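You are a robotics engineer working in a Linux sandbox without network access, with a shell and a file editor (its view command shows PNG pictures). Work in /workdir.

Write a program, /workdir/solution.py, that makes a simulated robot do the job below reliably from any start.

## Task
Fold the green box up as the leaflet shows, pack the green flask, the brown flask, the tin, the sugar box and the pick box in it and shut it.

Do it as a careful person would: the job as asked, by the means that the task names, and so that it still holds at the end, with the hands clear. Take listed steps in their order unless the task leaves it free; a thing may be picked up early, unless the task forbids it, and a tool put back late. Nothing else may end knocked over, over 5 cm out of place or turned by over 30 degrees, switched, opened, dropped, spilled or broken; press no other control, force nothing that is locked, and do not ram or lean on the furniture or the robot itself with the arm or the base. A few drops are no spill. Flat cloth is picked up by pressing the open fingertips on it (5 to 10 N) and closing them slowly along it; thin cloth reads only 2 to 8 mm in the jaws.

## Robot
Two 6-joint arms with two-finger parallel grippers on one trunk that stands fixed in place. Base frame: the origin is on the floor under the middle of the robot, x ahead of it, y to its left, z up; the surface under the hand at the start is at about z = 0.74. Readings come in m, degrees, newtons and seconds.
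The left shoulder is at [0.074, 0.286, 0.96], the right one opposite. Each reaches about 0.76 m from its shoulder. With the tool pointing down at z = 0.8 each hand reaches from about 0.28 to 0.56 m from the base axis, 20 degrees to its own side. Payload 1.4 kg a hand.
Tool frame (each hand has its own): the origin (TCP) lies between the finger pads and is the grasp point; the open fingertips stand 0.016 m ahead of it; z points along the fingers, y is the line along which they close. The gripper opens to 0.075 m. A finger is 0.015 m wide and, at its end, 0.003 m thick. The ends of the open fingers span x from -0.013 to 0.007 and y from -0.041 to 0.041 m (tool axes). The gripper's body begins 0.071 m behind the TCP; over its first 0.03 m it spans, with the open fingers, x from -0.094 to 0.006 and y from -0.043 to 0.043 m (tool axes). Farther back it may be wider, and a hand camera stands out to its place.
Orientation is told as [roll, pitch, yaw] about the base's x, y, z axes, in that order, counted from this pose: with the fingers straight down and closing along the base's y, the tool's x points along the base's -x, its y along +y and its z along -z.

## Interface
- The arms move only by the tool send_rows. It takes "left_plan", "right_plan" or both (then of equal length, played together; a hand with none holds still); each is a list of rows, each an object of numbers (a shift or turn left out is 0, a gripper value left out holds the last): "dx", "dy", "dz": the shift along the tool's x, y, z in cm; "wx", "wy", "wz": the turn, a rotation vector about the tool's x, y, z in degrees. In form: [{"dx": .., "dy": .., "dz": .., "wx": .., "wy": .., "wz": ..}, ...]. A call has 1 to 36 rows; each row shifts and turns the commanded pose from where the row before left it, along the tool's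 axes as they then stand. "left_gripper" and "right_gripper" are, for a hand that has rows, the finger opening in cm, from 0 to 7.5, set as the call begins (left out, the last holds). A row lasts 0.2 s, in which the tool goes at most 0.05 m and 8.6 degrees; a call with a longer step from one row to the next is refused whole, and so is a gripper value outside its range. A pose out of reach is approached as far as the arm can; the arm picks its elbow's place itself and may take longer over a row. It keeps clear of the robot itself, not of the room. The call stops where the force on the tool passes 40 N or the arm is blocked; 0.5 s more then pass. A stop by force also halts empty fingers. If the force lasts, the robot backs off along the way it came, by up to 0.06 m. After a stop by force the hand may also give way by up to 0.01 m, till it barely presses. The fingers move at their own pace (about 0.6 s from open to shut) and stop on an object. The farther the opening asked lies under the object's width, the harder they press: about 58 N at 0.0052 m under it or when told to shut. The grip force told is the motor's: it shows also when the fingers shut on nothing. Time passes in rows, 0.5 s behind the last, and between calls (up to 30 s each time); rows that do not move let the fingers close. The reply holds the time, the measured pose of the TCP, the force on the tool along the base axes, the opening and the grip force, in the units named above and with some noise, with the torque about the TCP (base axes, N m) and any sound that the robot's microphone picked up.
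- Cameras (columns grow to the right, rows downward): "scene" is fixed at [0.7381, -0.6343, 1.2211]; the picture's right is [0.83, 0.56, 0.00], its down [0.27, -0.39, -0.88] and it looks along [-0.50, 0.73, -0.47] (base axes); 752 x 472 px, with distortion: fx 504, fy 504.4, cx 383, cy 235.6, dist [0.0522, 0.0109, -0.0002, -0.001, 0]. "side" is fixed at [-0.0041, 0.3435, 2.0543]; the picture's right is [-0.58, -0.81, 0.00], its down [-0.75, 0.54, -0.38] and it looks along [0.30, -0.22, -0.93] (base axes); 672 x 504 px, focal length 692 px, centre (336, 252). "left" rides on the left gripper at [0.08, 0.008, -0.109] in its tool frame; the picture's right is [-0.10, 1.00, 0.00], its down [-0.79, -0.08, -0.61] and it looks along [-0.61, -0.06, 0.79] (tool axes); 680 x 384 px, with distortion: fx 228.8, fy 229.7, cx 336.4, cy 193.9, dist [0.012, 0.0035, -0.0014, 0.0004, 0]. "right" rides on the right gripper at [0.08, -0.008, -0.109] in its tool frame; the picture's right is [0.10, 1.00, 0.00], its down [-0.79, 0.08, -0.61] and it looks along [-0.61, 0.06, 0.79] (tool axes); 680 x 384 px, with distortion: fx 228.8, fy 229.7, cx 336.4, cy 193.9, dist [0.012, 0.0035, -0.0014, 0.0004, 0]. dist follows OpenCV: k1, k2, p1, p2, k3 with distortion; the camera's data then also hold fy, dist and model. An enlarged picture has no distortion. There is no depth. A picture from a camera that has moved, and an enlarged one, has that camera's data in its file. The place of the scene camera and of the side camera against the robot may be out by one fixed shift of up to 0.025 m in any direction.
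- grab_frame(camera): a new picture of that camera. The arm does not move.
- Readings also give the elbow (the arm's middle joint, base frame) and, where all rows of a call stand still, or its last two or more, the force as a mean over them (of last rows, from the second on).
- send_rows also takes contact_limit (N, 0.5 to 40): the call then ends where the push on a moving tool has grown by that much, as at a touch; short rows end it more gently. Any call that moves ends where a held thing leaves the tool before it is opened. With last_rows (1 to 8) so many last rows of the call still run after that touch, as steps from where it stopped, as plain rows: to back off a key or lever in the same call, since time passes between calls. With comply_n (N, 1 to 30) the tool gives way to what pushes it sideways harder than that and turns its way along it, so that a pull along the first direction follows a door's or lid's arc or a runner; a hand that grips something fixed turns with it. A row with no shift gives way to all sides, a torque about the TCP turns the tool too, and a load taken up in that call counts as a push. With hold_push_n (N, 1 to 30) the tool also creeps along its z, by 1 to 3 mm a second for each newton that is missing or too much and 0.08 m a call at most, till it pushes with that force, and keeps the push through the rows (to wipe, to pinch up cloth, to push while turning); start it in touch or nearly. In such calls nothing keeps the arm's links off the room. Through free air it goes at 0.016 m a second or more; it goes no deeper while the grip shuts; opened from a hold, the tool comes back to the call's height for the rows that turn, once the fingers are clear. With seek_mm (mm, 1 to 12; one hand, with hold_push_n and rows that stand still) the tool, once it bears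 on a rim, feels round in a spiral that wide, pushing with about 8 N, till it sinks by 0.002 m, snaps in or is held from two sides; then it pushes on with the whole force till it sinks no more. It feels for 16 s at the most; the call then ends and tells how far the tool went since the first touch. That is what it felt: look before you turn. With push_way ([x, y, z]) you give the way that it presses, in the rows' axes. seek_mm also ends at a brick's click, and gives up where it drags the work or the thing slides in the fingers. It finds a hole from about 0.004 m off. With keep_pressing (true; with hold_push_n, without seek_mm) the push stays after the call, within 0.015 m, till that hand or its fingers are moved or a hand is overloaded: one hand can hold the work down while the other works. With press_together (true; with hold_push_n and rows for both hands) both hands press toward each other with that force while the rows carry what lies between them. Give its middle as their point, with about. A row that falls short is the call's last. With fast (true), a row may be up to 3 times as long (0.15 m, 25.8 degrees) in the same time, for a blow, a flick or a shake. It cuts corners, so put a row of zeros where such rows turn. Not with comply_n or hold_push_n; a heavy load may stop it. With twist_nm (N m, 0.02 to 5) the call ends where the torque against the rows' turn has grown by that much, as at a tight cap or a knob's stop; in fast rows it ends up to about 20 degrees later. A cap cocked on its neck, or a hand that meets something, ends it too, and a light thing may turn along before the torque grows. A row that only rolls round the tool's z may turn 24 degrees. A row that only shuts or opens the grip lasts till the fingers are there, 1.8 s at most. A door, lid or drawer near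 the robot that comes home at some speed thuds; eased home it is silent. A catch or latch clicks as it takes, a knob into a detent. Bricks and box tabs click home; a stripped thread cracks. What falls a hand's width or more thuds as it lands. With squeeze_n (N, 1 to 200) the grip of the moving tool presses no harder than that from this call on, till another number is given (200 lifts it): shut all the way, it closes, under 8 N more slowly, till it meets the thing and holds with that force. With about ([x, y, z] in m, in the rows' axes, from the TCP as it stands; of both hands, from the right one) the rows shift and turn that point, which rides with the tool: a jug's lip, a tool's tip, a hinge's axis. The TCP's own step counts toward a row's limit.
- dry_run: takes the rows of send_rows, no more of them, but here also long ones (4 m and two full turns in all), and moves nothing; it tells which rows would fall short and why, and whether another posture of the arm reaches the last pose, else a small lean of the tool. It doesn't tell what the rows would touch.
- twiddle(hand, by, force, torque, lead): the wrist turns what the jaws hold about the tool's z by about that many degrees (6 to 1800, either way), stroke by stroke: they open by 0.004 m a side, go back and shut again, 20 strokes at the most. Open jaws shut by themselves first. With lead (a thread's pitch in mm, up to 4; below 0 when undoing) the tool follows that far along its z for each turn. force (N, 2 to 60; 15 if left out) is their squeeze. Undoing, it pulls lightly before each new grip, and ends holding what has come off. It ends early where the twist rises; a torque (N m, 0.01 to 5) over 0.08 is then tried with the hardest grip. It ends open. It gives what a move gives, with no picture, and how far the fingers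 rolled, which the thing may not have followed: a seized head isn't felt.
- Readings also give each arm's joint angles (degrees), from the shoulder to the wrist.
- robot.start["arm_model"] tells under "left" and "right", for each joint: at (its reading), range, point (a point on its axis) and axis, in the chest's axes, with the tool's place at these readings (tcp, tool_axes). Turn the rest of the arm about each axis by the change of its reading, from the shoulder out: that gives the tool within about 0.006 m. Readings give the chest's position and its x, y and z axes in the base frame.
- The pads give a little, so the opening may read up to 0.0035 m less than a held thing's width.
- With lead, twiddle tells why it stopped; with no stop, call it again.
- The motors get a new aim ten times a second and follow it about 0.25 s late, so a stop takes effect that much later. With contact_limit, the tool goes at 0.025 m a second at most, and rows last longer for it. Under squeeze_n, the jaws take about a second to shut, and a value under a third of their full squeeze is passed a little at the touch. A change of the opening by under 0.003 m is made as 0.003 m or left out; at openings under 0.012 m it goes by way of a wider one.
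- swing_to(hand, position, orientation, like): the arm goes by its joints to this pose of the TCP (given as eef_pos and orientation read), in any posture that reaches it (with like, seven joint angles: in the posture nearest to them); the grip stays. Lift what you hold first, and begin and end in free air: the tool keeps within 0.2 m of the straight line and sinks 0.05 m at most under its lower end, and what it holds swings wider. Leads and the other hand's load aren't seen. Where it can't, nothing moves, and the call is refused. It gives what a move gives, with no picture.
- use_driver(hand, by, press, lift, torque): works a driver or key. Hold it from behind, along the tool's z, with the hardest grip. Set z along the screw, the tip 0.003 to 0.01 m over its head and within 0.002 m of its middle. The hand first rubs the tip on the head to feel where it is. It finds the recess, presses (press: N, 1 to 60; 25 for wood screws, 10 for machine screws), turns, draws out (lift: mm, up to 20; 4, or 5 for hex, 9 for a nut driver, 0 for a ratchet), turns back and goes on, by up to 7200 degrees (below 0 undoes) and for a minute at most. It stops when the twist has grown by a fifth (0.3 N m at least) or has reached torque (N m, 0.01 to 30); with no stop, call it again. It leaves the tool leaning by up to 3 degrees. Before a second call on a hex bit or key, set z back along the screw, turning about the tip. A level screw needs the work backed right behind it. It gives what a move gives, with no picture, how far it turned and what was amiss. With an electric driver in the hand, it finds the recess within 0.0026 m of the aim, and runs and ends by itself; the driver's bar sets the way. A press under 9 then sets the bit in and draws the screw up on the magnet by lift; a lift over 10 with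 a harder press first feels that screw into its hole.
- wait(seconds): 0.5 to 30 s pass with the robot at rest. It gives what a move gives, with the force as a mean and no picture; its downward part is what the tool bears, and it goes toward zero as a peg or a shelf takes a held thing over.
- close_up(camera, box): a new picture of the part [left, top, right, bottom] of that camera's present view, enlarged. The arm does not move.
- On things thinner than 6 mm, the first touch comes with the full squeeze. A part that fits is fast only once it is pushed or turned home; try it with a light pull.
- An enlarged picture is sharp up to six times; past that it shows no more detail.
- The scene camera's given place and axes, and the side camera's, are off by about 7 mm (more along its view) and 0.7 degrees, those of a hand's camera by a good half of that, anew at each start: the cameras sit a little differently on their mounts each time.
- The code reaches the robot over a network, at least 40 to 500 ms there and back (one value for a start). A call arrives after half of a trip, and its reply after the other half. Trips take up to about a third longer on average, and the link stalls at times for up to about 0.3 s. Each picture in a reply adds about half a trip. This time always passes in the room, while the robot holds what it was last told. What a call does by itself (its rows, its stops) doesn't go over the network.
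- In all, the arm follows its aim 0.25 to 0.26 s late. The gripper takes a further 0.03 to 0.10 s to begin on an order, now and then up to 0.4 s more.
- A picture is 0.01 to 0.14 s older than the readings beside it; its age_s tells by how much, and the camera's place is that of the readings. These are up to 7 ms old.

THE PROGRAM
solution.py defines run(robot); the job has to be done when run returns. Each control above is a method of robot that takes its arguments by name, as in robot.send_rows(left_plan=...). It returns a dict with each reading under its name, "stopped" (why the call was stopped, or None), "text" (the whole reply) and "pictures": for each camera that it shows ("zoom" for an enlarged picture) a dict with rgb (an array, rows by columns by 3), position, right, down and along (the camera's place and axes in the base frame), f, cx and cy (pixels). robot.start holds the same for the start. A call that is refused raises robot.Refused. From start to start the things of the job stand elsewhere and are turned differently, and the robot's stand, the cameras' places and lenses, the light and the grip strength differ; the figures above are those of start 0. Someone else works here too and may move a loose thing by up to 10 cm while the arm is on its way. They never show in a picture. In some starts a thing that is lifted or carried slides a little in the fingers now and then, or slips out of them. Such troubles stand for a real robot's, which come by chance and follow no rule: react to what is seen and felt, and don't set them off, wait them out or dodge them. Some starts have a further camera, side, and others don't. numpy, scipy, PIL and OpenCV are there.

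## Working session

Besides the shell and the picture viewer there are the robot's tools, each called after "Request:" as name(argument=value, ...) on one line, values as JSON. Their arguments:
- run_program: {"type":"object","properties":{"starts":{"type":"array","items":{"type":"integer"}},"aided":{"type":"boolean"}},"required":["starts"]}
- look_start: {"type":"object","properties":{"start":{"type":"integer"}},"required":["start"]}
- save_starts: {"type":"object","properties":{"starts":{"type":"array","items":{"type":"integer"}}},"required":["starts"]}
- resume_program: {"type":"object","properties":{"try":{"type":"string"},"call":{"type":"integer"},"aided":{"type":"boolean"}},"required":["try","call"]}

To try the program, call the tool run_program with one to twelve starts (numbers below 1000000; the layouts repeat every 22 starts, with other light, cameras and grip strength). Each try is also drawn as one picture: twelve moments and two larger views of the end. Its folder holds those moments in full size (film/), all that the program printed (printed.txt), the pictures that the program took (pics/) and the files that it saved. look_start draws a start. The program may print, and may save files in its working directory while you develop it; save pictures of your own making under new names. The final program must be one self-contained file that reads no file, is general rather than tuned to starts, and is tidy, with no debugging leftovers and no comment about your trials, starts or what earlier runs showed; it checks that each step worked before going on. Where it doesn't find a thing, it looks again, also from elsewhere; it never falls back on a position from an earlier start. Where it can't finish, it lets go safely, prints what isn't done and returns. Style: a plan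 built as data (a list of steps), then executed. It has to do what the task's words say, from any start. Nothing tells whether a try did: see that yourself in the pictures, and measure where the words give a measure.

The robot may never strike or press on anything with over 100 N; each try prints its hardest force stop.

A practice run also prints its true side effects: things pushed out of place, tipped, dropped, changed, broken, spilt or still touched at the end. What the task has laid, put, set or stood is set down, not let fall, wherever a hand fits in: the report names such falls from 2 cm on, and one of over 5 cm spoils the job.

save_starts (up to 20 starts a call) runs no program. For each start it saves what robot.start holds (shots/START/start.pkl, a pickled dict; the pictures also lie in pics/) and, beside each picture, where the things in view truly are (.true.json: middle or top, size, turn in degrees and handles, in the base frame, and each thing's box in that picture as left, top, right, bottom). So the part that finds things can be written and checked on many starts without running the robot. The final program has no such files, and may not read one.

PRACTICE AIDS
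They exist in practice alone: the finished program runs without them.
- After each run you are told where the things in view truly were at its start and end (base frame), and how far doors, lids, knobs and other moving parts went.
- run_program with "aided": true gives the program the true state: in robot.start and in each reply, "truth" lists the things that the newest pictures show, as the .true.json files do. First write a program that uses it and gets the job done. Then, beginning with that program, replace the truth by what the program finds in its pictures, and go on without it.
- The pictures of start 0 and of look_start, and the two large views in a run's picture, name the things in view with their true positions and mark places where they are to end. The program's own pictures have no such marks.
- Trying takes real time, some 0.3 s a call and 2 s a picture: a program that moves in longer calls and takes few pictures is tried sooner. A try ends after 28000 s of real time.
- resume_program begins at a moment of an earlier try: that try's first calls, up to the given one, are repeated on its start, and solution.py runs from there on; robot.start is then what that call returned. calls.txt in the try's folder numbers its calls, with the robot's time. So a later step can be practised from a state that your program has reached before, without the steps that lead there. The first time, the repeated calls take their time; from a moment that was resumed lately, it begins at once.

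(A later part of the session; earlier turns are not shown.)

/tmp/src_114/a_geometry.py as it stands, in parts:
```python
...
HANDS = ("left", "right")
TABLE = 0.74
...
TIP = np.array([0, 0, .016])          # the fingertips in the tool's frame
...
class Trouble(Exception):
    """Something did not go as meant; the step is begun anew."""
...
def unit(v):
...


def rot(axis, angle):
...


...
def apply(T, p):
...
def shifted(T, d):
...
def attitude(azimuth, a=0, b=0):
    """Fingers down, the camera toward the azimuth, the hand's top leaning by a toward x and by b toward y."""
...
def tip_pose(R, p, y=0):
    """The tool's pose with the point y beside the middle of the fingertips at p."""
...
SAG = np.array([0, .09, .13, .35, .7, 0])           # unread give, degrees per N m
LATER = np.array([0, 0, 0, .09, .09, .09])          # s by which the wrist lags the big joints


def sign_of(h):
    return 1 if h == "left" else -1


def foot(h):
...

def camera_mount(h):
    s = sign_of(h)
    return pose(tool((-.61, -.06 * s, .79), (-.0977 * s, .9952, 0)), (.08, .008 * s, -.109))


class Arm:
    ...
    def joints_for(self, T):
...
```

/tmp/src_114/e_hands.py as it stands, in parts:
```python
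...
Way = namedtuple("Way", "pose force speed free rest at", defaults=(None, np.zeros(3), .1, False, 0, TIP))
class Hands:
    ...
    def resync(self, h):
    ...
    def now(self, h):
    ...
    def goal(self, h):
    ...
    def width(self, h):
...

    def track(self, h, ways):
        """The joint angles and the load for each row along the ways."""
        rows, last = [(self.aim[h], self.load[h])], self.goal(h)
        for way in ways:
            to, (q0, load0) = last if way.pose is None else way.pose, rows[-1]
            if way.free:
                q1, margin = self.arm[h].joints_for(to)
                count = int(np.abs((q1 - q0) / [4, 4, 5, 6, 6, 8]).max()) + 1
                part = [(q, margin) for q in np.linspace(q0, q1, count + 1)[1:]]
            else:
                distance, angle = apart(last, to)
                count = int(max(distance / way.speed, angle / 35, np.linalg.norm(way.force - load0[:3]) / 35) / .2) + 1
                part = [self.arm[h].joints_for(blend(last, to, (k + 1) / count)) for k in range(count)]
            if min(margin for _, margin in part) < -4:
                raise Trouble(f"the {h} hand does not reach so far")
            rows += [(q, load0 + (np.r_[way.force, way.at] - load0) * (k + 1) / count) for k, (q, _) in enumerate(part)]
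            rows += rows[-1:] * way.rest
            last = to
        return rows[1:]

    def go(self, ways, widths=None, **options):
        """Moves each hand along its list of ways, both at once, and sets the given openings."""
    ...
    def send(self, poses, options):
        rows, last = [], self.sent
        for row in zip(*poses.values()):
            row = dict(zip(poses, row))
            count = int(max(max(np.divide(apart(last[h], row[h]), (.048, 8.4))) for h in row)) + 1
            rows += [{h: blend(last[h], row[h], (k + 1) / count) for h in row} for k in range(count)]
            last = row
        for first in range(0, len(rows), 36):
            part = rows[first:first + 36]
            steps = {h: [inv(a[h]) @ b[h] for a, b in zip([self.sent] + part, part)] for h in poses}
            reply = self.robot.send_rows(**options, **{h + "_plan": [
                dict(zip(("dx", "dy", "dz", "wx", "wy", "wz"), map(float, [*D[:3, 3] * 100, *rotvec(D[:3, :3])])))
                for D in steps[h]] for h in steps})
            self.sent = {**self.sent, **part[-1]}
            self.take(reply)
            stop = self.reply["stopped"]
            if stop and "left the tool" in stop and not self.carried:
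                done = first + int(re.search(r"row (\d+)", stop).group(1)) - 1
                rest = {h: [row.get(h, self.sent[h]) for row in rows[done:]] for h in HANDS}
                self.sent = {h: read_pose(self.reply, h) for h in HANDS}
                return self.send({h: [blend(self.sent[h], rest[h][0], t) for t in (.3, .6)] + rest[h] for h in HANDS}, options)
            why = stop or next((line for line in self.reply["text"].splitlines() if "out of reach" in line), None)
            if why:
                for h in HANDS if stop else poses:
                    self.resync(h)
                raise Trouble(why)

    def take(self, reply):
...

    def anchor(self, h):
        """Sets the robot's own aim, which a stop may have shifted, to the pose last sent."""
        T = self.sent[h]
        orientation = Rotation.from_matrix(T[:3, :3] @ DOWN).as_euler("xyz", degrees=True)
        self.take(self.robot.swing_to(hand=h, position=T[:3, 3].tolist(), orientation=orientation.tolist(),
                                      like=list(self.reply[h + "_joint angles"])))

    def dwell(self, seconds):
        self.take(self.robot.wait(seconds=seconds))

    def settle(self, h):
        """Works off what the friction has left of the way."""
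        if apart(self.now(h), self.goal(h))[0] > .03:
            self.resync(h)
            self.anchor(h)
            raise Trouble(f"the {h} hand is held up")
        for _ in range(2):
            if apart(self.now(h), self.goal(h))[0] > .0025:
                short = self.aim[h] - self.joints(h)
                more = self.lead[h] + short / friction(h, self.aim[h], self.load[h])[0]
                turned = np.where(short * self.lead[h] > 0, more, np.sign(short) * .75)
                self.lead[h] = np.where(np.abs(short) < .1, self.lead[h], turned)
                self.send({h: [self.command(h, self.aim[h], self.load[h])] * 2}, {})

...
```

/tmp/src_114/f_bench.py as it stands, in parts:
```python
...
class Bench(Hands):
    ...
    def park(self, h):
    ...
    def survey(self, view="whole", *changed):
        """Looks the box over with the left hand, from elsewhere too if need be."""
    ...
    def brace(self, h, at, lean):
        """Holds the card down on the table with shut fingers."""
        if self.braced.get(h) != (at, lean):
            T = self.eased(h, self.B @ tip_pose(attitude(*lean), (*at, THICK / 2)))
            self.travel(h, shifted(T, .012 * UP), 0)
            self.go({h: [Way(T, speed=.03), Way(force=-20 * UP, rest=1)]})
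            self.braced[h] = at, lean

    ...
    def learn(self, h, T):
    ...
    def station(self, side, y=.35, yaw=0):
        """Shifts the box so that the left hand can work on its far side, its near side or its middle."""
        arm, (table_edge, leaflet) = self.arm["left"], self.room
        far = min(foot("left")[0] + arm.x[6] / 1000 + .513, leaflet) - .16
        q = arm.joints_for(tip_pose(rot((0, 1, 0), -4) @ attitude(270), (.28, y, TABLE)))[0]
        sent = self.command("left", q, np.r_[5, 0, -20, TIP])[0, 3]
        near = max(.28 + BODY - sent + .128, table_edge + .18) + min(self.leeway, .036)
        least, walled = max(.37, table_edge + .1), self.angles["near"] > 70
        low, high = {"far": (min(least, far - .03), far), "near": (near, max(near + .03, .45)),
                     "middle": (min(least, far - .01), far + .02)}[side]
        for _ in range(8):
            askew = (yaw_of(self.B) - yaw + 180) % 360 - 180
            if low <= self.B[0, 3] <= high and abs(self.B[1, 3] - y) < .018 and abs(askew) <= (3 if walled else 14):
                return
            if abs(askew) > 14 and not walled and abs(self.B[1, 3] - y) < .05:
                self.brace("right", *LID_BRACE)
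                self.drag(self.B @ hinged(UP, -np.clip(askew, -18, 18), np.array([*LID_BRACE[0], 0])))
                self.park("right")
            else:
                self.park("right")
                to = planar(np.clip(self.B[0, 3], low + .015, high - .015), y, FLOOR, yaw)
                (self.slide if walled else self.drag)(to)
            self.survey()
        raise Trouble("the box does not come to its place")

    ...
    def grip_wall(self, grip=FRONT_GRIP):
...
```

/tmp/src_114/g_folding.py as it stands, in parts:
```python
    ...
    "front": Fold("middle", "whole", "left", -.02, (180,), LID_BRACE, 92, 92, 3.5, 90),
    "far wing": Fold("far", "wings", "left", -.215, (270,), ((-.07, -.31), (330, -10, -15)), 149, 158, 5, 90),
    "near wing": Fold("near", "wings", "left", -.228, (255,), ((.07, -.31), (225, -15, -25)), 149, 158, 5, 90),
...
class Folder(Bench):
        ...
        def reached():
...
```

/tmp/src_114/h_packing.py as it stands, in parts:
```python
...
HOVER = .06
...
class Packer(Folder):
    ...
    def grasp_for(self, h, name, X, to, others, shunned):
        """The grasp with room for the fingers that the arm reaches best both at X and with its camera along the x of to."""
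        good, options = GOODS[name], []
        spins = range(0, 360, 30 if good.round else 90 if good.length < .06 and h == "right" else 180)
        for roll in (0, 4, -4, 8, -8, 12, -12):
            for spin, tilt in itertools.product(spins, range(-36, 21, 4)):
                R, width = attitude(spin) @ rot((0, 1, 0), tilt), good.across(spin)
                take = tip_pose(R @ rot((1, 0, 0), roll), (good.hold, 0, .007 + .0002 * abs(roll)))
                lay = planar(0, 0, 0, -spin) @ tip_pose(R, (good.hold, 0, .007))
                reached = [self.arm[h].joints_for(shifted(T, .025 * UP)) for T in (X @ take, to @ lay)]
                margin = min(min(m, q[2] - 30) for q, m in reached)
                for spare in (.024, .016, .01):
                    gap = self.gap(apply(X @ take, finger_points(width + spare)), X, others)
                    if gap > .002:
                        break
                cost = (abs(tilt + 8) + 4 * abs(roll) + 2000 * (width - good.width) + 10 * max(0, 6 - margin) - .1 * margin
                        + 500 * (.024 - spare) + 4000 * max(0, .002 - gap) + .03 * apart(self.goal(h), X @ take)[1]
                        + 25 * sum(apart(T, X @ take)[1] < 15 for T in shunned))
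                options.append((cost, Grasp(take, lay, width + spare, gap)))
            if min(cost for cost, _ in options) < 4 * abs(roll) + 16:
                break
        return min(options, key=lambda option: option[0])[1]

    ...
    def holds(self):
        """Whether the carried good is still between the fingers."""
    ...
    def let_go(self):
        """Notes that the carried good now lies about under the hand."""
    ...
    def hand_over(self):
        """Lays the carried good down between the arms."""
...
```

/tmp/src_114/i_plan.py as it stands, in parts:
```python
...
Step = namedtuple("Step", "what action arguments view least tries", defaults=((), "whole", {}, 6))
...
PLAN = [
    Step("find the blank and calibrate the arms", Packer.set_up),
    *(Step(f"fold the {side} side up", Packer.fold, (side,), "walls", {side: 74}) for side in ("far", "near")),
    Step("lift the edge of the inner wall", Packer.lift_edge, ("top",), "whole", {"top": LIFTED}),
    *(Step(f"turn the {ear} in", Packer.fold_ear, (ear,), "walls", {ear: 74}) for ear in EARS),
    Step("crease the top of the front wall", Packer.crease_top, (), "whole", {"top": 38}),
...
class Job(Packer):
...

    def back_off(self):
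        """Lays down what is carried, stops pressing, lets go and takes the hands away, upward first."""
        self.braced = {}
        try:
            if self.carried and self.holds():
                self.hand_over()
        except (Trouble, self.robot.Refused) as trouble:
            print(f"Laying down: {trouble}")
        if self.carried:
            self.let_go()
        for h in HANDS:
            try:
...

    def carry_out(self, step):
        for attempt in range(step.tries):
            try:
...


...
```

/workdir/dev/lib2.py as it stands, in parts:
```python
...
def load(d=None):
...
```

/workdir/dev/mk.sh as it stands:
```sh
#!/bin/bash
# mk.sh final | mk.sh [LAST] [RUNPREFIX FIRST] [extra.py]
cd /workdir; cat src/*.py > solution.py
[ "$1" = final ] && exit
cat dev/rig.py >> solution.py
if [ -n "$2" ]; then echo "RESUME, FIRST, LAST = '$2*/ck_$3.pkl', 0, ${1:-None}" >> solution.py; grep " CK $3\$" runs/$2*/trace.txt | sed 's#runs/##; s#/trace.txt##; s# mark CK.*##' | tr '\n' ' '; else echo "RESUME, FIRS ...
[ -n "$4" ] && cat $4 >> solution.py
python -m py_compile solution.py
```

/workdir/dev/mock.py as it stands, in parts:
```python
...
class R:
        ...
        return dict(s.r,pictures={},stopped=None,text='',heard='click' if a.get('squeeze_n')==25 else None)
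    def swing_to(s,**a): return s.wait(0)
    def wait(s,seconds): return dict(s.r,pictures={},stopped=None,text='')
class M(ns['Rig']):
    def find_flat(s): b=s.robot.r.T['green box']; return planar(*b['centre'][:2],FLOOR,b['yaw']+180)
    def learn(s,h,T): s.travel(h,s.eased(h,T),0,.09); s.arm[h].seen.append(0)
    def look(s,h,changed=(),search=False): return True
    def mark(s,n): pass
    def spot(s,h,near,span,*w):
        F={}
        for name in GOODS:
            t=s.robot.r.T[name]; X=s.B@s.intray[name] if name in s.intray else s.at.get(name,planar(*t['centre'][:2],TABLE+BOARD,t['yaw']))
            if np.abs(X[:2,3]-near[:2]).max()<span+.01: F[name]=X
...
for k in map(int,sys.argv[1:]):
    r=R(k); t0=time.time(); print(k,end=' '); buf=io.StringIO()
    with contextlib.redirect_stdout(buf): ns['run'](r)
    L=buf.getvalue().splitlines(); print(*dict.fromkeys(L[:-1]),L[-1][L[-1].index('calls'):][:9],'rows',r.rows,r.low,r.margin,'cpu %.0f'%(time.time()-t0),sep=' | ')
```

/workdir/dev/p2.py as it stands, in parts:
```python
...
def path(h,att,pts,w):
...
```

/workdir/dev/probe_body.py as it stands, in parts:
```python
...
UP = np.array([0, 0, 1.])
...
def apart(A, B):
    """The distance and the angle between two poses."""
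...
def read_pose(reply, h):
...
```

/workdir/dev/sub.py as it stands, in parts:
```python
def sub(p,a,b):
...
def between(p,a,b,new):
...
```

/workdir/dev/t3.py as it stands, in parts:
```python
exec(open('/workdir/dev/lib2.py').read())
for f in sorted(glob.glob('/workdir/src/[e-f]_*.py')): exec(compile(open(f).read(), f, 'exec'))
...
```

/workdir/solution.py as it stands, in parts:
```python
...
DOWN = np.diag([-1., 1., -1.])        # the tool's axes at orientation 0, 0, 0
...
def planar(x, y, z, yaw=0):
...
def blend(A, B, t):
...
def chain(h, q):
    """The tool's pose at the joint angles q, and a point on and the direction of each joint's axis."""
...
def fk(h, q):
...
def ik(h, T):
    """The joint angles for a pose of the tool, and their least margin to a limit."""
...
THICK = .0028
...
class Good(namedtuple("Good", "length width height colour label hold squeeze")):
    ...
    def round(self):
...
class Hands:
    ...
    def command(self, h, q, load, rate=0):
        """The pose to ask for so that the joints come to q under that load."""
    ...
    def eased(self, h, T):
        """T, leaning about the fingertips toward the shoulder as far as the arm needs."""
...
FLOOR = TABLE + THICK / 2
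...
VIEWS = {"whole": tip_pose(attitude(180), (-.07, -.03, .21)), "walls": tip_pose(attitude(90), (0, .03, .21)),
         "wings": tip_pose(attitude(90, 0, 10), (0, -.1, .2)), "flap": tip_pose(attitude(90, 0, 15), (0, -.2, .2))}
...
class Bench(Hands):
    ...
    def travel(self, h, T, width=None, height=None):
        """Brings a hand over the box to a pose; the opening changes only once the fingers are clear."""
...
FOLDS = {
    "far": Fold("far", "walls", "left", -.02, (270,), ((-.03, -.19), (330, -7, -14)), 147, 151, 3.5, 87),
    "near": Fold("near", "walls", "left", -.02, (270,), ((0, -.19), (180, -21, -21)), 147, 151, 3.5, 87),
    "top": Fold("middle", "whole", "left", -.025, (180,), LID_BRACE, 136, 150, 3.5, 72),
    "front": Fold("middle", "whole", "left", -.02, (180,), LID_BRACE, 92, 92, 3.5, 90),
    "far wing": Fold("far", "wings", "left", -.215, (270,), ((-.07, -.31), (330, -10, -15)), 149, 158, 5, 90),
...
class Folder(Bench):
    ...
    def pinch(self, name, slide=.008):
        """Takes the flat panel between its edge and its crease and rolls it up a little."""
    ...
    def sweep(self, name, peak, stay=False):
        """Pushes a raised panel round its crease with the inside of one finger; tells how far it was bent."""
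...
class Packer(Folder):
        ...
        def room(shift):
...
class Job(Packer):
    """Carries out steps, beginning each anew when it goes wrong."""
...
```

```bash
cd /workdir && export OMP_NUM_THREADS=1 && cat dev/sub.py && python - <<'EOF'
import sys; sys.path.insert(0,'/workdir/dev')
from sub import *
sub('src/a_geometry.py','''def camera_mount(h):''','''def intrusion(T, rise=0):
    """How far a hand at T, or up to rise above it, must go ahead to keep clear of the beam; below 0 it has room."""
    (x, _, z), radius = apply(T, BALLS[:, :3]).T, BALLS[:, 3]
    off = np.abs(z - np.clip(z, BEAM[1] - rise, BEAM[2]))
    near = off < radius
    return max(BEAM[0] + np.sqrt(radius[near] ** 2 - off[near] ** 2) - x[near], default=-1)


def camera_mount(h):''')
sub('src/a_geometry.py','''lags the big joints
''','''lags the big joints
BEAM = .15, .8, .852                                # the front, the underside and the top of the beam under the arms
# The middles (tool axes) and radii of balls that cover a hand and the room that the robot keeps round it.
BALLS = np.array([(x, s * y, z, radius) for s in (-1, 1) for x, y, z, radius in (
    (-82, 51, -63, 38), (-8, 43, -55, 46), (-11, 31, -19, 46), (91, 0, -122, 37), (-43, 0, -171, 57))]) / 1000
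''')
EOF
dev/mk.sh; cat > /tmp/body6.py <<'EOF'
import pickle,glob
ns={}; exec(compile(open('/workdir/solution.py').read(),'solution.py','exec'),ns); globals().update(ns)
class Rb:
    start=pickle.load(open('/workdir/shots/0/start.pkl','rb'))
j=Job(Rb())
for f in sorted(glob.glob('/workdir/runs/1*/ck_1.pkl')+glob.glob('/workdir/runs/0[89]*/ck_1.pkl')):
    d=pickle.load(open(f,'rb'))
    for h in HANDS: j.arm[h].__dict__.update(d['arm'][h])
    arm=j.arm['left']; out=[]
    for y,az in ((.35,270),(.12,255)):
        q = arm.joints_for(tip_pose(rot((0, 1, 0), -4) @ attitude(az), (.28, y, TABLE)))[0]
        j.lead['left']=np.zeros(6); T=j.command('left',q,np.r_[5,0,-20,TIP]); out+=[.28+.234-T[0,3]+.128, .28+intrusion(T)+.128]
    far=min(foot("left")[0] + arm.x[6] / 1000 + .513, d['room'][1]) - .16
    print(f[14:-9],np.round(np.array(out)*1000),'edge %.0f far %.0f'%(1000*(d['room'][0]+.18),far*1000),np.round(arm.x[:7]))
EOF
python /tmp/body6.py
```

```text
def sub(p,a,b):
    p='/workdir/'+p; s=open(p).read(); assert a in s,(p,a); open(p,'w').write(s.replace(a,b,1))
def between(p,a,b,new):
    p='/workdir/'+p; s=open(p).read(); i=s.index(a); j=s.index(b,i) if b else len(s); open(p,'w').write(s[:i]+new+s[j:])
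080_start1 [351. 363. 356. 362.] edge 438 far 415 [ 0. -1.  0. -2. -0.  2.  2.]
080_start2 [342. 355. 352. 357.] edge 405 far 409 [ 0. -1.  0. -2.  2.  0. -4.]
080_start3 [354. 367. 361. 368.] edge 484 far 427 [ 1. -1.  1.  1.  1.  2. 14.]
080_start6 [353. 366. 358. 365.] edge 480 far 424 [ 1. -1.  1.  1.  0.  2. 11.]
080_start8 [350. 368. 356. 364.] edge 441 far 419 [-0. -1.  0. -1. -1. -3.  6.]
080_start9 [343. 355. 350. 355.] edge 419 far 406 [ 0. -1.  0. -4. -0.  1. -7.]
082_start11 [351. 368. 359. 368.] edge 412 far 428 [-0. -1.  1.  5. -1. -2. 15.]
082_start12 [352. 372. 359. 367.] edge 488 far 422 [-0. -1.  0.  0. -1. -5.  9.]
082_start13 [350. 363. 357. 363.] edge 503 far 420 [-0. -1.  1.  0. -1.  1.  7.]
082_start14 [354. 366. 361. 367.] edge 420 far 425 [ 0. -1.  1.  2. -1.  4. 12.]
082_start15 [353. 365. 359. 365.] edge 450 far 425 [ 1. -1.  1.  2.  0.  3. 12.]
082_start16 [343. 352. 347. 351.] edge 492 far 404 [-0. -1.  0. -4. -3.  4. -9.]
082_start17 [351. 362. 359. 366.] edge 442 far 422 [-0. -1.  1.  2. -0.  3.  9.]
082_start18 [343. 354. 350. 356.] edge 455 far 410 [-0. -1.  1. -2. -1.  2. -3.]
082_start19 [347. 359. 353. 360.] edge 487 far 413 [-1. -1.  0. -2. -2.  0.  0.]
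082_start20 [352. 365. 360. 367.] edge 498 far 422 [-1. -1.  0.  2. -1.  0.  9.]
082_start21 [350. 366. 357. 364.] edge 461 far 421 [ 1. -1.  0.  2.  2. -0.  8.]
082_start9 [343. 354. 350. 355.] edge 419 far 406 [-0. -1.  0. -4. -0.  1. -7.]
100_start22 [349. 361. 358. 364.] edge 389 far 418 [ 0. -1.  0.  1.  1.  6.  5.]
100_start23 [339. 349. 346. 351.] edge 427 far 403 [ -0.  -1.   0.  -2.  -0.   2. -10.]
100_start24 [345. 358. 354. 359.] edge 408 far 412 [ 0. -1.  0. -2.  2.  1. -1.]
100_start26 [344. 357. 350. 356.] edge 351 far 409 [ 0. -1.  0. -3. -1.  0. -4.]
100_start28 [348. 360. 358. 365.] edge 478 far 421 [-1. -1.  1.  1.  0.  1.  8.]
100_start30 [349. 366. 355. 362.] edge 437 far 417 [-0. -1.  0. -1. -1. -3.  4.]
100_start33 [350. 367. 361. 370.] edge 412 far 428 [-1. -1.  1.  5. -1. -2. 15.]
100_start35 [351. 364. 358. 365.] edge 503 far 421 [-0. -1.  1.  0. -1.  1.  8.]
100_start37 [348. 360. 358. 364.] edge 446 far 421 [-0. -1.  1.  2.  0.  3.  8.]
100_start40 [347. 359. 352. 358.] edge 456 far 413 [ 0. -1.  1. -2. -1.  1. -0.]
100_start41 [343. 354. 349. 355.] edge 484 far 408 [-1. -1.  0. -2. -2.  1. -5.]
100_start43 [345. 360. 354. 361.] edge 458 far 418 [ 0. -1.  1.  2.  2. -0.  5.]
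109_start1000 [342. 356. 362. 370.] edge 354 far 389 [-4. -1.  1.  1. -1. -4.  6.]
109_start1014 [343. 358. 350. 355.] edge 406 far 409 [ 1. -1.  0. -2.  2.  0. -4.]
109_start1016 [341. 353. 349. 354.] edge 350 far 406 [-1. -1.  1. -4. -1.  0. -7.]
109_start1017 [351. 365. 353. 361.] edge 373 far 419 [ 1. -1.  0.  2. -1.  1.  6.]
109_start1019 [353. 369. 356. 364.] edge 510 far 417 [ 1. -2.  1. -2. -0. -1.  4.]
109_start1021 [344. 354. 360. 365.] edge 434 far 410 [-2. -1.  0. -4. -0.  1. -3.]
```

```bash
cd /workdir && export OMP_NUM_THREADS=1 && cat > /tmp/body7.py <<'EOF'
import pickle,glob,sys
ns={}; exec(compile(open('/workdir/solution.py').read(),'solution.py','exec'),ns); globals().update(ns)
class Rb:
    start=pickle.load(open('/workdir/shots/0/start.pkl','rb'))
j=Job(Rb()); name=sys.argv[1]
real,cmd=[],[]
def send(poses,o):
    for h in poses: cmd.extend(poses[h]); j.sent[h]=poses[h][-1]
    T=fk('left',j.aim['left']); j.reply=dict(j.reply,left_eef_pos=list(T[:3,3]),left_orientation=list(Rotation.from_matrix(T[:3,:3]@DOWN).as_euler('xyz',degrees=True)))
j.send=send; j.look=lambda *a,**k:True; j.dwell=lambda s:0
tr=j.track
def track(h,ways):
    rows=tr(h,ways); real.extend(fk(h,q) for q,_ in rows); return rows
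j.track=track; j.B=planar(.385,.35,FLOOR); j.braced={'right':1}
j.travel('left',j.B@VIEWS['wings']); del real[:],cmd[:]
j.pinch(name); j.angles[name]=20; j.sweep(name,150)
def balls(h,T):
    P=chain(h,ik(h,T)[0])[1]
    return np.vstack([np.c_[apply(T,BALLS[:,:3]),BALLS[:,3]-.022],np.c_[np.linspace(P[2],P[3],6),np.full(6,.03)],np.r_[P[3],.035]])
LR=np.vstack([balls('left',T) for T in real[::2]]); LC=np.vstack([balls('left',T) for T in cmd[::2]])
def gap(A,B): return (np.linalg.norm(A[:,None,:3]-B[None,:,:3],axis=2)-A[:,None,3]-B[None,:,3]).min()
out=[]; (u0,v0),l0=FOLDS[name].brace
for u,v,az,a,b in [(u0,v0,*l0)]+list(itertools.product((u0,u0+.02,u0+.04),(v0,),(270,285,300,315,330,345),(-20,-10,0,10),(-15,-25))):
    T=j.eased('right',j.B@tip_pose(attitude(az,a,b),(u,v,THICK/2))); q,m=j.arm['right'].joints_for(T); j.lead['right']=np.zeros(6)
    C=j.command('right',q,np.r_[0,0,-20,TIP]); it=max(intrusion(blend(T,C,t)) for t in (0,.33,.66,1)); it2=intrusion(T,.07)
    out.append((u,az,a,b,round(it*1000),round(it2*1000),round(gap(balls('right',T),LR)*1000),round(gap(balls('right',C),LC)*1000),round(gap(balls('right',T),LC)*1000),round(m),np.round((C-T)[:3,3]*1000).astype(int).tolist()))
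print('u az a b | intr press, intr above | gap real, cmd, mixed | margin, cmd offset'); print(out[0])
for o in sorted(out,key=lambda o:max(max(o[4:6])+20, out[0][6]-o[6]))[:16]: print(o)
EOF
python /tmp/body7.py 'far wing'; python /tmp/body7.py far
```

```text
u az a b | intr press, intr above | gap real, cmd, mixed | margin, cmd offset
(-0.07, 330, -10, -15, 15, -18, 60, 28, -32, 27, [-55, -64, -50])
(-0.05, 345, -10, -25, -19, -44, 56, 56, -27, 8, [-70, -85, -64])
(-0.05, 330, -20, -15, -14, -30, 56, 32, -31, 27, [-63, -68, -61])
(-0.030000000000000006, 345, -20, -25, -21, -56, 53, 60, -25, 8, [-77, -88, -76])
(-0.07, 345, 10, -25, -14, -48, 52, 36, -28, 4, [-45, -69, -48])
(-0.05, 315, -20, -15, -16, -31, 51, 17, -26, 42, [-60, -63, -58])
(-0.05, 315, -20, -25, -16, -31, 50, 34, -22, 40, [-69, -81, -66])
(-0.05, 330, -20, -25, -8, -30, 59, 59, -26, 25, [-70, -85, -69])
(-0.07, 270, -20, -25, -16, -47, 47, 15, -4, 53, [-59, -74, -54])
(-0.05, 345, -20, -15, -8, -35, 47, 37, -34, 12, [-65, -72, -64])
(-0.07, 330, 10, -15, -22, -45, 46, 6, -30, 20, [-32, -47, -41])
(-0.05, 330, -10, -25, -5, -39, 47, 44, -23, 24, [-68, -81, -61])
(-0.05, 345, 0, -25, -13, -55, 45, 46, -23, 5, [-61, -78, -56])
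(-0.030000000000000006, 330, -20, -15, -31, -50, 45, 30, -28, 24, [-67, -68, -64])
(-0.07, 285, -20, -25, -4, -30, 56, 13, -12, 51, [-61, -76, -56])
(-0.07, 330, 10, -25, -14, -45, 44, 22, -25, 19, [-42, -64, -46])
(-0.05, 330, -10, -15, -4, -38, 48, 27, -26, 25, [-58, -64, -53])
u az a b | intr press, intr above | gap real, cmd, mixed | margin, cmd offset
(-0.03, 330, -7, -14, -46, -62, 42, 64, -14, 30, [-52, -68, -74])
(-0.03, 345, -10, -25, -54, -64, 72, 116, 19, 14, [-66, -98, -88])
(-0.03, 300, -20, -25, -46, -57, 67, 70, -7, 60, [-63, -88, -85])
(-0.03, 330, -10, -25, -48, -59, 66, 94, 3, 30, [-64, -93, -85])
(-0.009999999999999998, 345, -20, -25, -44, -76, 69, 124, 20, 13, [-72, -100, -100])
(-0.03, 315, -10, -25, -46, -60, 65, 71, -7, 44, [-61, -88, -81])
(-0.03, 345, -10, -15, -53, -63, 64, 89, 6, 15, [-58, -78, -79])
(-0.03, 315, -20, -15, -41, -51, 63, 70, -19, 46, [-58, -71, -81])
(-0.03, 345, 0, -25, -55, -75, 63, 97, 19, 13, [-58, -92, -81])
(-0.009999999999999998, 330, -20, -25, -48, -70, 63, 105, 0, 28, [-70, -96, -96])
(-0.009999999999999998, 315, -20, -25, -55, -71, 62, 83, -9, 43, [-69, -92, -92])
(-0.03, 300, -20, -15, -50, -58, 61, 50, -25, 60, [-56, -67, -78])
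(-0.009999999999999998, 345, -20, -15, -48, -75, 61, 98, 6, 14, [-65, -82, -90])
(-0.009999999999999998, 345, -10, -25, -72, -84, 60, 111, 15, 13, [-69, -97, -91])
(-0.03, 315, -20, -25, -37, -51, 72, 89, -8, 45, [-65, -92, -89])
(-0.03, 330, 0, -25, -48, -70, 59, 72, 3, 28, [-56, -86, -78])
(-0.03, 315, 0, -25, -51, -73, 58, 54, -5, 43, [-52, -81, -75])
```

```bash
cd /workdir && export OMP_NUM_THREADS=1 && python - <<'EOF'
import sys; sys.path.insert(0,'/workdir/dev')
from sub import *
sub('src/g_folding.py','((-.07, -.31), (330, -10, -15))','((-.055, -.31), (330, -18, -15))')
sub('src/e_hands.py','''    def track(self, h, ways):''','''    def crowding(self, h, T, force):
        """How far the aim of a hand that presses at T lies too near the robot's beam."""
        return intrusion(self.command(h, self.arm[h].joints_for(T)[0], np.r_[force, TIP]), .03)

    def track(self, h, ways):''')
sub('src/e_hands.py','''            row = dict(zip(poses, row))
''','''            row = dict(zip(poses, map(clear_of_beam, row)))
''')
sub('src/e_hands.py','''                for h in HANDS if stop else poses:
                    self.resync(h)
                raise Trouble(why)
''','''                for h in HANDS if stop else poses:
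                    self.resync(h)
                raise Trouble(why)
''')
between('src/e_hands.py','    def anchor(self, h):','    def dwell(','''    def relax(self, h):
        """Stops pressing: sets the robot's own aim, which a stop may have shifted, to where the hand is."""
        self.resync(h)
        T = clear_of_beam(self.command(h, self.aim[h], self.load[h]))
        orientation = Rotation.from_matrix(T[:3, :3] @ DOWN).as_euler("xyz", degrees=True)
        self.take(self.robot.swing_to(hand=h, position=T[:3, 3].tolist(), orientation=orientation.tolist(),
                                      like=list(self.reply[h + "_joint angles"])))
        self.sent[h] = T

''')
sub('src/a_geometry.py','''def camera_mount(h):''','''def clear_of_beam(T):
    return shifted(T, (max(0, intrusion(T)), 0, 0))


def camera_mount(h):''')
EOF
grep -n 'anchor\|BODY' src/*.py dev/rig.py dev/mock.py
```

```text
src/e_hands.py:134:            self.anchor(h)
src/f_bench.py:17:BODY = .234       # the least x that a hand may be sent to
src/f_bench.py:177:        near = max(.28 + BODY - sent + .128, table_edge + .18) + min(self.leeway, .036)
src/i_plan.py:44:                self.anchor(h)
```

```bash
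cd /workdir && export OMP_NUM_THREADS=1 && python - <<'EOF'
import sys; sys.path.insert(0,'/workdir/dev')
from sub import *
sub('src/e_hands.py','''            self.resync(h)
            self.anchor(h)
            raise Trouble(f"the {h} hand is held up")''','''            raise Trouble(f"the {h} hand is held up")''')
between('src/i_plan.py','    def back_off(self):','    def carry_out(','''    def put_down(self, h):
        if self.carried and self.carried[0] == h and self.holds():
            self.hand_over()

    def withdraw(self, h):
        if self.carried and self.carried[0] == h:
            self.let_go()
        clear = self.eased(h, shifted(self.goal(h), .05 * UP * (self.goal(h)[2, 3] < TABLE + .15)))
        self.go({h: [Way(rest=2), Way(clear, speed=.06)]}, {h: self.width(h) + .02}, squeeze_n=200)
        self.park(h)

    def back_off(self):
        """Stops pressing, lays down what is carried, lets go and takes the hands away, upward first."""
        self.braced = {}
        for h, move in itertools.product(HANDS, (self.relax, self.put_down, self.withdraw, self.relax)):
            try:
                move(h)
            except (Trouble, self.robot.Refused) as trouble:
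                print(f"Backing off: {trouble}")

''')
sub('src/f_bench.py','''BODY = .234       # the least x that a hand may be sent to
''','')
between('src/f_bench.py','''        q = arm.joints_for(tip_pose(rot((0, 1, 0), -4)''','''        least, walled''','''        crowding = self.crowding("left", tip_pose(rot((0, 1, 0), -6) @ attitude(270), (.25, y, TABLE)), (5, 0, -20))
        near = max(.39 + crowding, table_edge + .18) + min(self.leeway, .036)
''')
sub('src/f_bench.py','''            self.travel(h, shifted(T, .012 * UP), 0)
''','''            while self.crowding(h, T, -20 * UP) > 0:
                T = shifted(T, (.005, 0, 0))
            self.travel(h, shifted(T, .012 * UP), 0)
''')
sub('src/h_packing.py','''                margin = min(min(m, q[2] - 30) for q, m in reached)
''','''                margin = min(min(m, q[2] - 30, -1000 * intrusion(fk(h, q), .03)) for q, m in reached)
''')
s=open('dev/mock.py').read()
s=s.replace("    def swing_to(s,**a): return s.wait(0)","    def swing_to(s,**a):\n        s.cmd[a['hand']]=read_pose({'a_orientation':a['orientation'],'a_eef_pos':a['position']},'a'); return s.wait(0)")
s=s.replace("    def learn(s,h,T): s.travel(h,s.eased(h,T),0,.09); s.arm[h].seen.append(0)","""    def learn(s,h,T):
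        s.arm[h].x[:9]=OFF[h]; s.travel(h,s.eased(h,T),0,.09); s.arm[h].seen.append(0)
    def send(s,poses,o):
        k=tuple(f.name for f in traceback.extract_stack() if f.name not in('go','work','travel','send','call','send_rows'))[-2:]
        for h in poses:
            d=max(map(intrusion,poses[h])); GUARD[h[0],*k]=max(GUARD.get((h[0],*k),-1),d)
        super().send(poses,o)""")
s=s.replace("    r=R(k); t0","    GUARD={}; rng=np.random.default_rng(k); OFF={h:np.r_[rng.normal(size=6)*[.9,.3,.3,2.5,1.2,2.2]+[0,-1,.4,0,0,0],float(os.environ.get(h[0].upper()+'X',0)),0,0] for h in HANDS}\n    r=R(k); t0")
s=s.replace("r.rows,r.low,r.margin,","r.rows,r.margin,{'.'.join(k):round(v*1000) for k,v in GUARD.items() if v>-.004},")
open('dev/mock.py','w').write(s)
EOF
dev/mk.sh; ls shots | tr '\n' ' '; (LX=15 RX=33 python dev/mock.py 0 1 2 4 7 > /tmp/m1.txt 2>&1 & LX=-10 RX=20 python dev/mock.py 10 11 16 17 5 > /tmp/m2.txt 2>&1; wait); cat /tmp/m1.txt /tmp/m2.txt
```

```text
0 1 10 11 12 13 14 15 16 17 18 19 2 3 4 5 6 7 8 9 0 calls 432 | rows | 4210 | (5, 'left', 'J4', 'crease_top', 'approach') | {'r.shut_lid.tuck_flap': -2} | cpu 24
1 calls 445 | rows | 4285 | (1, 'left', 'J4', 'carry_out', 'crease_top') | {} | cpu 25
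2 calls 431 | rows | 4205 | (2, 'left', 'J4', 'lock_front', 'roll_front') | {'l.pinch.approach': -1, 'l.lift_edge.pinch': -1, 'r.shut_lid.tuck_flap': 2, 'r.tuck_flap.together': -1} | cpu 24
4 calls 430 | rows | 4167 | (4, 'right', 'J4', 'pack', 'park') | {'r.shut_lid.tuck_flap': 10, 'r.tuck_flap.together': 8} | cpu 24
7 calls 460 | rows | 4448 | (2, 'left', 'J4', 'lift_edge', 'pinch') | {} | cpu 25
10 calls 423 | rows | 4102 | (5, 'left', 'J6', 'lift_edge', 'pinch') | {'l.lift_edge.pinch': -4, 'r.shut_lid.tuck_flap': 9, 'r.tuck_flap.together': 6} | cpu 25
11 calls 460 | rows | 4366 | (1, 'left', 'J4', 'lock_front', 'roll_front') | {'r.take_up.take_up': 41, 'r.hand_over.carry': 37} | cpu 26
16 calls 460 | rows | 4456 | (2, 'left', 'J4', 'lift_edge', 'pinch') | {} | cpu 25
17 calls 460 | rows | 4408 | (2, 'left', 'J4', 'lock_front', 'roll_front') | {} | cpu 25
5 calls 428 | rows | 4200 | (1, 'right', 'J4', 'station', 'park') | {'r.shut_lid.tuck_flap': 16, 'r.tuck_flap.together': 14, 'r.carry_out.shut_lid': -4} | cpu 24
```

```bash
cd /workdir && export OMP_NUM_THREADS=1 && sed 's#        super().send(poses,o)#        if d>0 and VERB: print(k,[(round(intrusion(T)*1000),round(apply(T,TIP)[2]*1000-740)) for T in poses[h]],np.round(poses[h][-1][:3,:3].T,2).tolist(),np.round(s.aim[h]))\n        super().send(poses,o)#' dev/mock.py > /tmp/mock2.py && (V=1 LX=-10 RX=20 python /tmp/mock2.py 11 | tr '|' '\n' | cut -c1-700 > /tmp/m1.txt & V=1 LX=0 RX=0 python /tmp/mock2.py 11 | tr '|' '\n' | cut -c1-700 > /tmp/m2.txt; wait); cat /tmp/m1.txt /tmp/m2.txt
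```

```text
11 r green [ 0.14 -0.   -0.99] 64 16 
 ('take_up', 'take_up') [(-69, 32), (-69, 25), (-69, 19), (5, 13)] [[-1.0, -0.0, -0.06], [-0.0, 1.0, 0.01], [0.06, 0.01, -1.0]] [  7.  13. 144.  19.  89.   7.] 
 ('take_up', 'take_up') [(5, 13), (5, 13), (5, 13), (5, 13), (5, 13), (5, 13), (5, 13)] [[-1.0, -0.0, -0.06], [-0.0, 1.0, 0.01], [0.06, 0.01, -1.0]] [  7.  13. 144.  19.  89.   7.] 
 l green [ 0.14 -0.   -0.99] 64 52 
 r brown [ 0.14 -0.   -0.99] 64 451 
 ('take_up', 'take_up') [(-71, 31), (-71, 25), (-7, 19), (8, 13)] [[-1.0, -0.01, -0.07], [-0.01, 1.0, 0.06], [0.07, 0.06, -1.0]] [-11.  14. 143.  20.  87. -11.] 
 ('take_up', 'take_up') [(8, 13), (8, 13), (8, 13), (8, 13), (8, 13), (8, 13), (8, 13)] [[-1.0, -0.01, -0.07], [-0.01, 1.0, 0.06], [0.07, 0.06, -1.0]] [-11.  14. 143.  20.  87. -11.] 
 ('hand_over', 'carry') [(2, 14), (-71, 37), (-72, 51), (-79, 64), (-92, 62), (-108, 65), (-122, 67), (-135, 68), (-146, 70), (-156, 70), (-164, 71), (-169, 71), (-173, 70), (-174, 69), (-172, 68), (-168, 66), (-162, 64), (-153, 62), (-140, 59), (-127, 56), (-127, 56)] [[-1.0, 0.01, -0.08], [0.01, 1.0, -0.04], [0.08, -0.05, -1.0]] [50. 45. 79. 54. 94. 50.] 
 l brown [ 0.14 -0.   -0.99] 64 52 
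 r tin [ 0.14 -0.   -0.99] 73 10 
 ('take_up', 'take_up') [(-36, 31), (-36, 25), (-36, 18), (41, 12)] [[-1.0, -0.01, -0.06], [-0.0, 1.0, -0.03], [0.06, -0.03, -1.0]] [ 39.  17. 137.  23.  93.  39.] 
 ('take_up', 'take_up') [(41, 12), (41, 12), (41, 12), (41, 12), (41, 12), (41, 12), (41, 12)] [[-1.0, -0.01, -0.06], [-0.0, 1.0, -0.03], [0.06, -0.03, -1.0]] [ 39.  17. 137.  23.  93.  39.] 
 ('hand_over', 'carry') [(37, 13), (-37, 38), (-38, 52), (-45, 65), (-53, 62), (-65, 64), (-76, 66), (-86, 67), (-96, 67), (-104, 67), (-112, 67), (-119, 65), (-125, 64), (-131, 62), (-134, 59), (-138, 56), (-138, 56)] [[-1.0, 0.01, -0.07], [0.01, 1.0, -0.04], [0.07, -0.04, -1.0]] [49. 47. 76. 56. 94. 49.] 
 l tin [ 0.14 -0.   -0.99] 73 46 
 r sugar [ 0.14 -0.   -0.99] 64 14 
 l sugar [ 0.14 -0.   -0.99] 64 50 
 r pick  [ 0.14 -0.   -0.99] 52 312 
 l pick  [ 0.14 -0.   -0.99] 52 56 
 calls 460 
 rows 
 4366 
 (1, 'left', 'J4', 'lock_front', 'roll_front') 
 {'r.take_up.take_up': 41, 'r.hand_over.carry': 37} 
 cpu 35
11 r green [ 0.14 -0.   -0.99] 64 16 
 l green [ 0.14 -0.   -0.99] 64 54 
 r brown [ 0.14 -0.   -0.99] 64 453 
 l brown [ 0.14 -0.   -0.99] 64 54 
 r tin [ 0.14 -0.   -0.99] 73 10 
 ('take_up', 'take_up') [(-56, 31), (-56, 24), (-56, 18), (21, 12)] [[-1.0, -0.01, -0.06], [-0.0, 1.0, -0.03], [0.06, -0.03, -1.0]] [ 37.  20. 134.  24.  93.  36.] 
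 ('take_up', 'take_up') [(21, 12), (21, 12), (21, 12), (21, 12), (21, 12), (21, 12), (21, 12)] [[-1.0, -0.01, -0.06], [-0.0, 1.0, -0.03], [0.06, -0.03, -1.0]] [ 37.  20. 134.  24.  93.  36.] 
 ('hand_over', 'carry') [(18, 13), (-57, 39), (-59, 53), (-65, 66), (-73, 61), (-84, 63), (-95, 65), (-104, 66), (-113, 66), (-122, 67), (-129, 66), (-136, 66), (-142, 64), (-147, 63), (-152, 61), (-154, 58), (-158, 55), (-158, 55)] [[-1.0, 0.01, -0.07], [0.01, 1.0, -0.04], [0.07, -0.04, -1.0]] [47. 50. 70. 58. 94. 47.] 
 l tin [ 0.14 -0.   -0.99] 73 48 
 r sugar [ 0.14 -0.   -0.99] 64 14 
 l sugar [ 0.14 -0.   -0.99] 64 52 
 r pick  [ 0.14 -0.   -0.99] 52 314 
 l pick  [ 0.14 -0.   -0.99] 52 58 
 calls 460 
 rows 
 4360 
 (1, 'left', 'J4', 'lock_front', 'roll_front') 
 {'r.take_up.take_up': 21, 'r.hand_over.carry': 18} 
 cpu 43
```

```bash
cd /workdir && export OMP_NUM_THREADS=1 && python - <<'EOF'
import sys; sys.path.insert(0,'/workdir/dev')
from sub import *
between('src/a_geometry.py','def intrusion(','def camera_mount(','''def intrusion(T, rise=0):
    """How much too near the beam a hand comes at T, or up to rise above it, and the shortest way out."""
    P = apply(T, BALLS[:, :3])
    away = P - np.clip(P, (-1, -1, BEAM[1] - rise), (BEAM[0], 1, BEAM[2])) + (1e-6, 0, 0)
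    depths = BALLS[:, 3] - np.linalg.norm(away, axis=1)
    return depths.max(), unit(away[depths.argmax()])


def clear_of_beam(T):
    for _ in range(3):
        depth, out = intrusion(T)
        T = shifted(T, out * max(0, depth))
    return T


''')
between('src/e_hands.py','    def crowding(','    def track(','''    def roomy(self, h, T, force):
        """T, moved ahead until the aim of a hand that exerts the force there keeps clear of the beam."""
        while intrusion(self.command(h, self.arm[h].joints_for(T)[0], np.r_[force, TIP]), .03)[0] > 0:
            T = shifted(T, (.003, 0, 0))
        return T

''')
sub('src/f_bench.py','''            T = self.eased(h, self.B @ tip_pose(attitude(*lean), (*at, THICK / 2)))
            while self.crowding(h, T, -20 * UP) > 0:
                T = shifted(T, (.005, 0, 0))
''','''            T = self.roomy(h, self.eased(h, self.B @ tip_pose(attitude(*lean), (*at, THICK / 2))), -20 * UP)
''')
between('src/f_bench.py','''        crowding = self.crowding(''','''        least, walled''','''        nearest = self.roomy("left", tip_pose(rot((0, 1, 0), -6) @ attitude(270), (.21, y, TABLE)), (5, 0, -20))
        near = max(nearest[0, 3] + .14, table_edge + .18) + min(self.leeway, .036)
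''')
sub('src/h_packing.py','''                margin = min(min(m, q[2] - 30, -1000 * intrusion(fk(h, q), .03)) for q, m in reached)
''','''                depth = intrusion(shifted(fk(h, reached[0][0]), -.022 * UP), HOVER)[0]
                margin = min(6 - 1000 * depth, *(min(m, q[2] - 30) for q, m in reached))
''')
s=open('dev/mock.py').read()
s=s.replace("d=max(map(intrusion,poses[h]))","d=max(intrusion(T)[0] for T in poses[h])")
s=s.replace("    def mark(s,n): pass","    def mark(s,n): pass\n    def station(s,side,*a,**k):\n        super().station(side,*a,**k)\n        if VERB: print('ST',side,'%.0f'%(s.B[0,3]*1000))")
open('dev/mock.py','w').write(s)
EOF
dev/mk.sh; (LX=15 RX=33 python dev/mock.py 0 1 2 4 7 11 > /tmp/m1.txt 2>&1 & LX=-10 RX=20 V=1 python dev/mock.py 10 11 16 17 5 > /tmp/m2.txt 2>&1; wait); cat /tmp/m1.txt /tmp/m2.txt
```

```text
0 calls 432 | rows | 4211 | (5, 'left', 'J4', 'crease_top', 'approach') | {'r.shut_lid.tuck_flap': -2} | cpu 24
1 calls 445 | rows | 4285 | (1, 'left', 'J4', 'carry_out', 'crease_top') | {} | cpu 26
2 calls 431 | rows | 4204 | (2, 'left', 'J4', 'lock_front', 'roll_front') | {'l.pinch.approach': -1, 'l.lift_edge.pinch': -1, 'r.shut_lid.tuck_flap': 2, 'r.tuck_flap.together': -1} | cpu 25
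4 calls 430 | rows | 4166 | (4, 'right', 'J4', 'pack', 'park') | {'r.shut_lid.tuck_flap': 10, 'r.tuck_flap.together': 9} | cpu 26
7 calls 460 | rows | 4448 | (2, 'left', 'J4', 'lift_edge', 'pinch') | {} | cpu 26
11 calls 446 | rows | 4266 | (3, 'left', 'J4', 'lock_front', 'roll_front') | {'r.take_up.take_up': 5, 'r.hand_over.carry': 2} | cpu 25
10 ST far 376 | ST near 376 | ST middle 376 | ST middle 385 | r green [-0.14  0.   -0.99] 64 16 | l green [-0.14  0.   -0.99] 64 44 | r brown [-0.14  0.   -0.99] 64 321 | l brown [-0.14  0.   -0.99] 64 44 | r tin [ 0.07 -0.12 -0.99] 73 23 | l tin [ 0.07 -0.12 -0.99] 73 42 | r sugar [ 0.14 -0.   -0.99] 64 15 | l sugar [ 0.14 -0.   -0.99] 64 46 | r pick  [-0.14  0.   -0.99] 52 367 | l pick  [-0.14  0.   -0.99] 52 52 | calls 424 | rows | 4104 | (5, 'left', 'J6', 'lift_edge', 'pinch') | {'l.lift_edge.pinch': -4, 'r.shut_lid.tuck_flap': 8, 'r.tuck_flap.together': 6} | cpu 23
11 ST far 390 | ST near 434 | ST middle 408 | ST far 388 | ST near 439 | r green [ 0.14 -0.   -0.99] 64 16 | l green [ 0.14 -0.   -0.99] 64 52 | r brown [ 0.14 -0.   -0.99] 64 451 | l brown [ 0.14 -0.   -0.99] 64 52 | r tin [ 0.14 -0.   -0.99] 73 10 | l tin [ 0.14 -0.   -0.99] 73 46 | r sugar [ 0.14 -0.   -0.99] 64 14 | l sugar [ 0.14 -0.   -0.99] 64 50 | r pick  [ 0.14 -0.   -0.99] 52 312 | l pick  [ 0.14 -0.   -0.99] 52 56 | calls 460 | rows | 4366 | (1, 'left', 'J4', 'lock_front', 'roll_front') | {'r.take_up.take_up': 5, 'r.hand_over.carry': 2} | cpu 26
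16 ST far 397 | ST near 490 | ST middle 408 | ST far 388 | ST near 500 | r green [-0.14  0.   -0.99] 64 16 | l green [-0.14  0.   -0.99] 64 47 | r brown [-0.14  0.   -0.99] 64 411 | l brown [-0.14  0.   -0.99] 64 47 | r tin [ 0.    0.14 -0.99] 73 19 | l tin [ 0.    0.14 -0.99] 73 45 | r sugar [-0.14  0.   -0.99] 64 15 | l sugar [-0.14  0.   -0.99] 64 49 | r pick  [-0.14  0.   -0.99] 52 411 | l pick  [-0.14  0.   -0.99] 52 55 | calls 460 | rows | 4456 | (2, 'left', 'J4', 'lift_edge', 'pinch') | {} | cpu 26
17 ST far 392 | ST near 450 | ST middle 408 | ST far 388 | ST near 457 | r green [-0.14  0.   -0.99] 64 16 | l green [-0.14  0.   -0.99] 64 48 | r brown [-0.14  0.   -0.99] 64 92 | l brown [-0.14  0.   -0.99] 64 48 | r tin [-0.07 -0.12 -0.99] 73 21 | l tin [-0.07 -0.12 -0.99] 73 46 | r sugar [-0.14  0.   -0.99] 64 14 | l sugar [-0.14  0.   -0.99] 64 50 | r pick  [-0.14  0.   -0.99] 52 439 | l pick  [-0.14  0.   -0.99] 52 56 | calls 460 | rows | 4408 | (2, 'left', 'J4', 'lock_front', 'roll_front') | {} | cpu 27
5 ST far 385 | ST near 385 | ST middle 385 | r green [ 0.14 -0.   -0.99] 64 16 | l green [ 0.14 -0.   -0.99] 64 48 | r brown [ 0.14 -0.   -0.99] 64 502 | l brown [ 0.14 -0.   -0.99] 64 48 | r tin [ 0.    0.14 -0.99] 73 19 | l tin [ 0.    0.14 -0.99] 73 42 | r sugar [ 0.14 -0.   -0.99] 64 15 | l sugar [ 0.14 -0.   -0.99] 64 46 | r pick  [ 0.14 -0.   -0.99] 52 497 | l pick  [ 0.14 -0.   -0.99] 52 52 | calls 428 | rows | 4202 | (1, 'right', 'J4', 'station', 'park') | {'r.shut_lid.tuck_flap': 15, 'r.tuck_flap.together': 13, 'r.carry_out.shut_lid': -4} | cpu 24
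```

```bash
cd /workdir && export OMP_NUM_THREADS=1 && sed -i 's/intrusion(shifted(fk(h, reached\[0\]\[0\]), -.022 \* UP), HOVER)/intrusion(shifted(fk(h, reached[0][0]), -.03 * UP), HOVER)/' src/h_packing.py && cat > dev/x_body.py <<'EOF'
def _bad_brace(self):
    keep = BALLS[:, 3].copy()
    for h, at, lean in (("right", (-.1, -.31), (330, -10, -15)), ("left", (-.14, -.2), (270, -10, 0))):
        BALLS[:, 3] = 0
        try: self.brace(h, at, lean); print("no refusal")
        except Trouble as t: print("T:", t)
        BALLS[:, 3] = keep
        self.back_off(); self.survey()
        print([np.round(apart(self.now(k), self.goal(k)), 3) for k in HANDS], np.round(self.B[:2, 3], 3))
    self.grip_wall(); self.back_off(); self.survey(); print(np.round(self.B[:2, 3], 3))
PLAN.insert(13, Step("test", _bad_brace))
EOF
dev/mk.sh 15 109 13 dev/x_body.py; python dev/mock.py 11
```

```text
109_start1000:268 109_start1014:268 109_start1017:238 109_start1019:335 109_start1021:289 11 no refusal | [array([0., 0.]), array([0., 0.])] [0.418 0.35 ] | [0.418 0.35 ] | calls 264 | rows | 2594 | (-2, 'left', 'J6', 'withdraw', 'park') | {} | cpu 9
```

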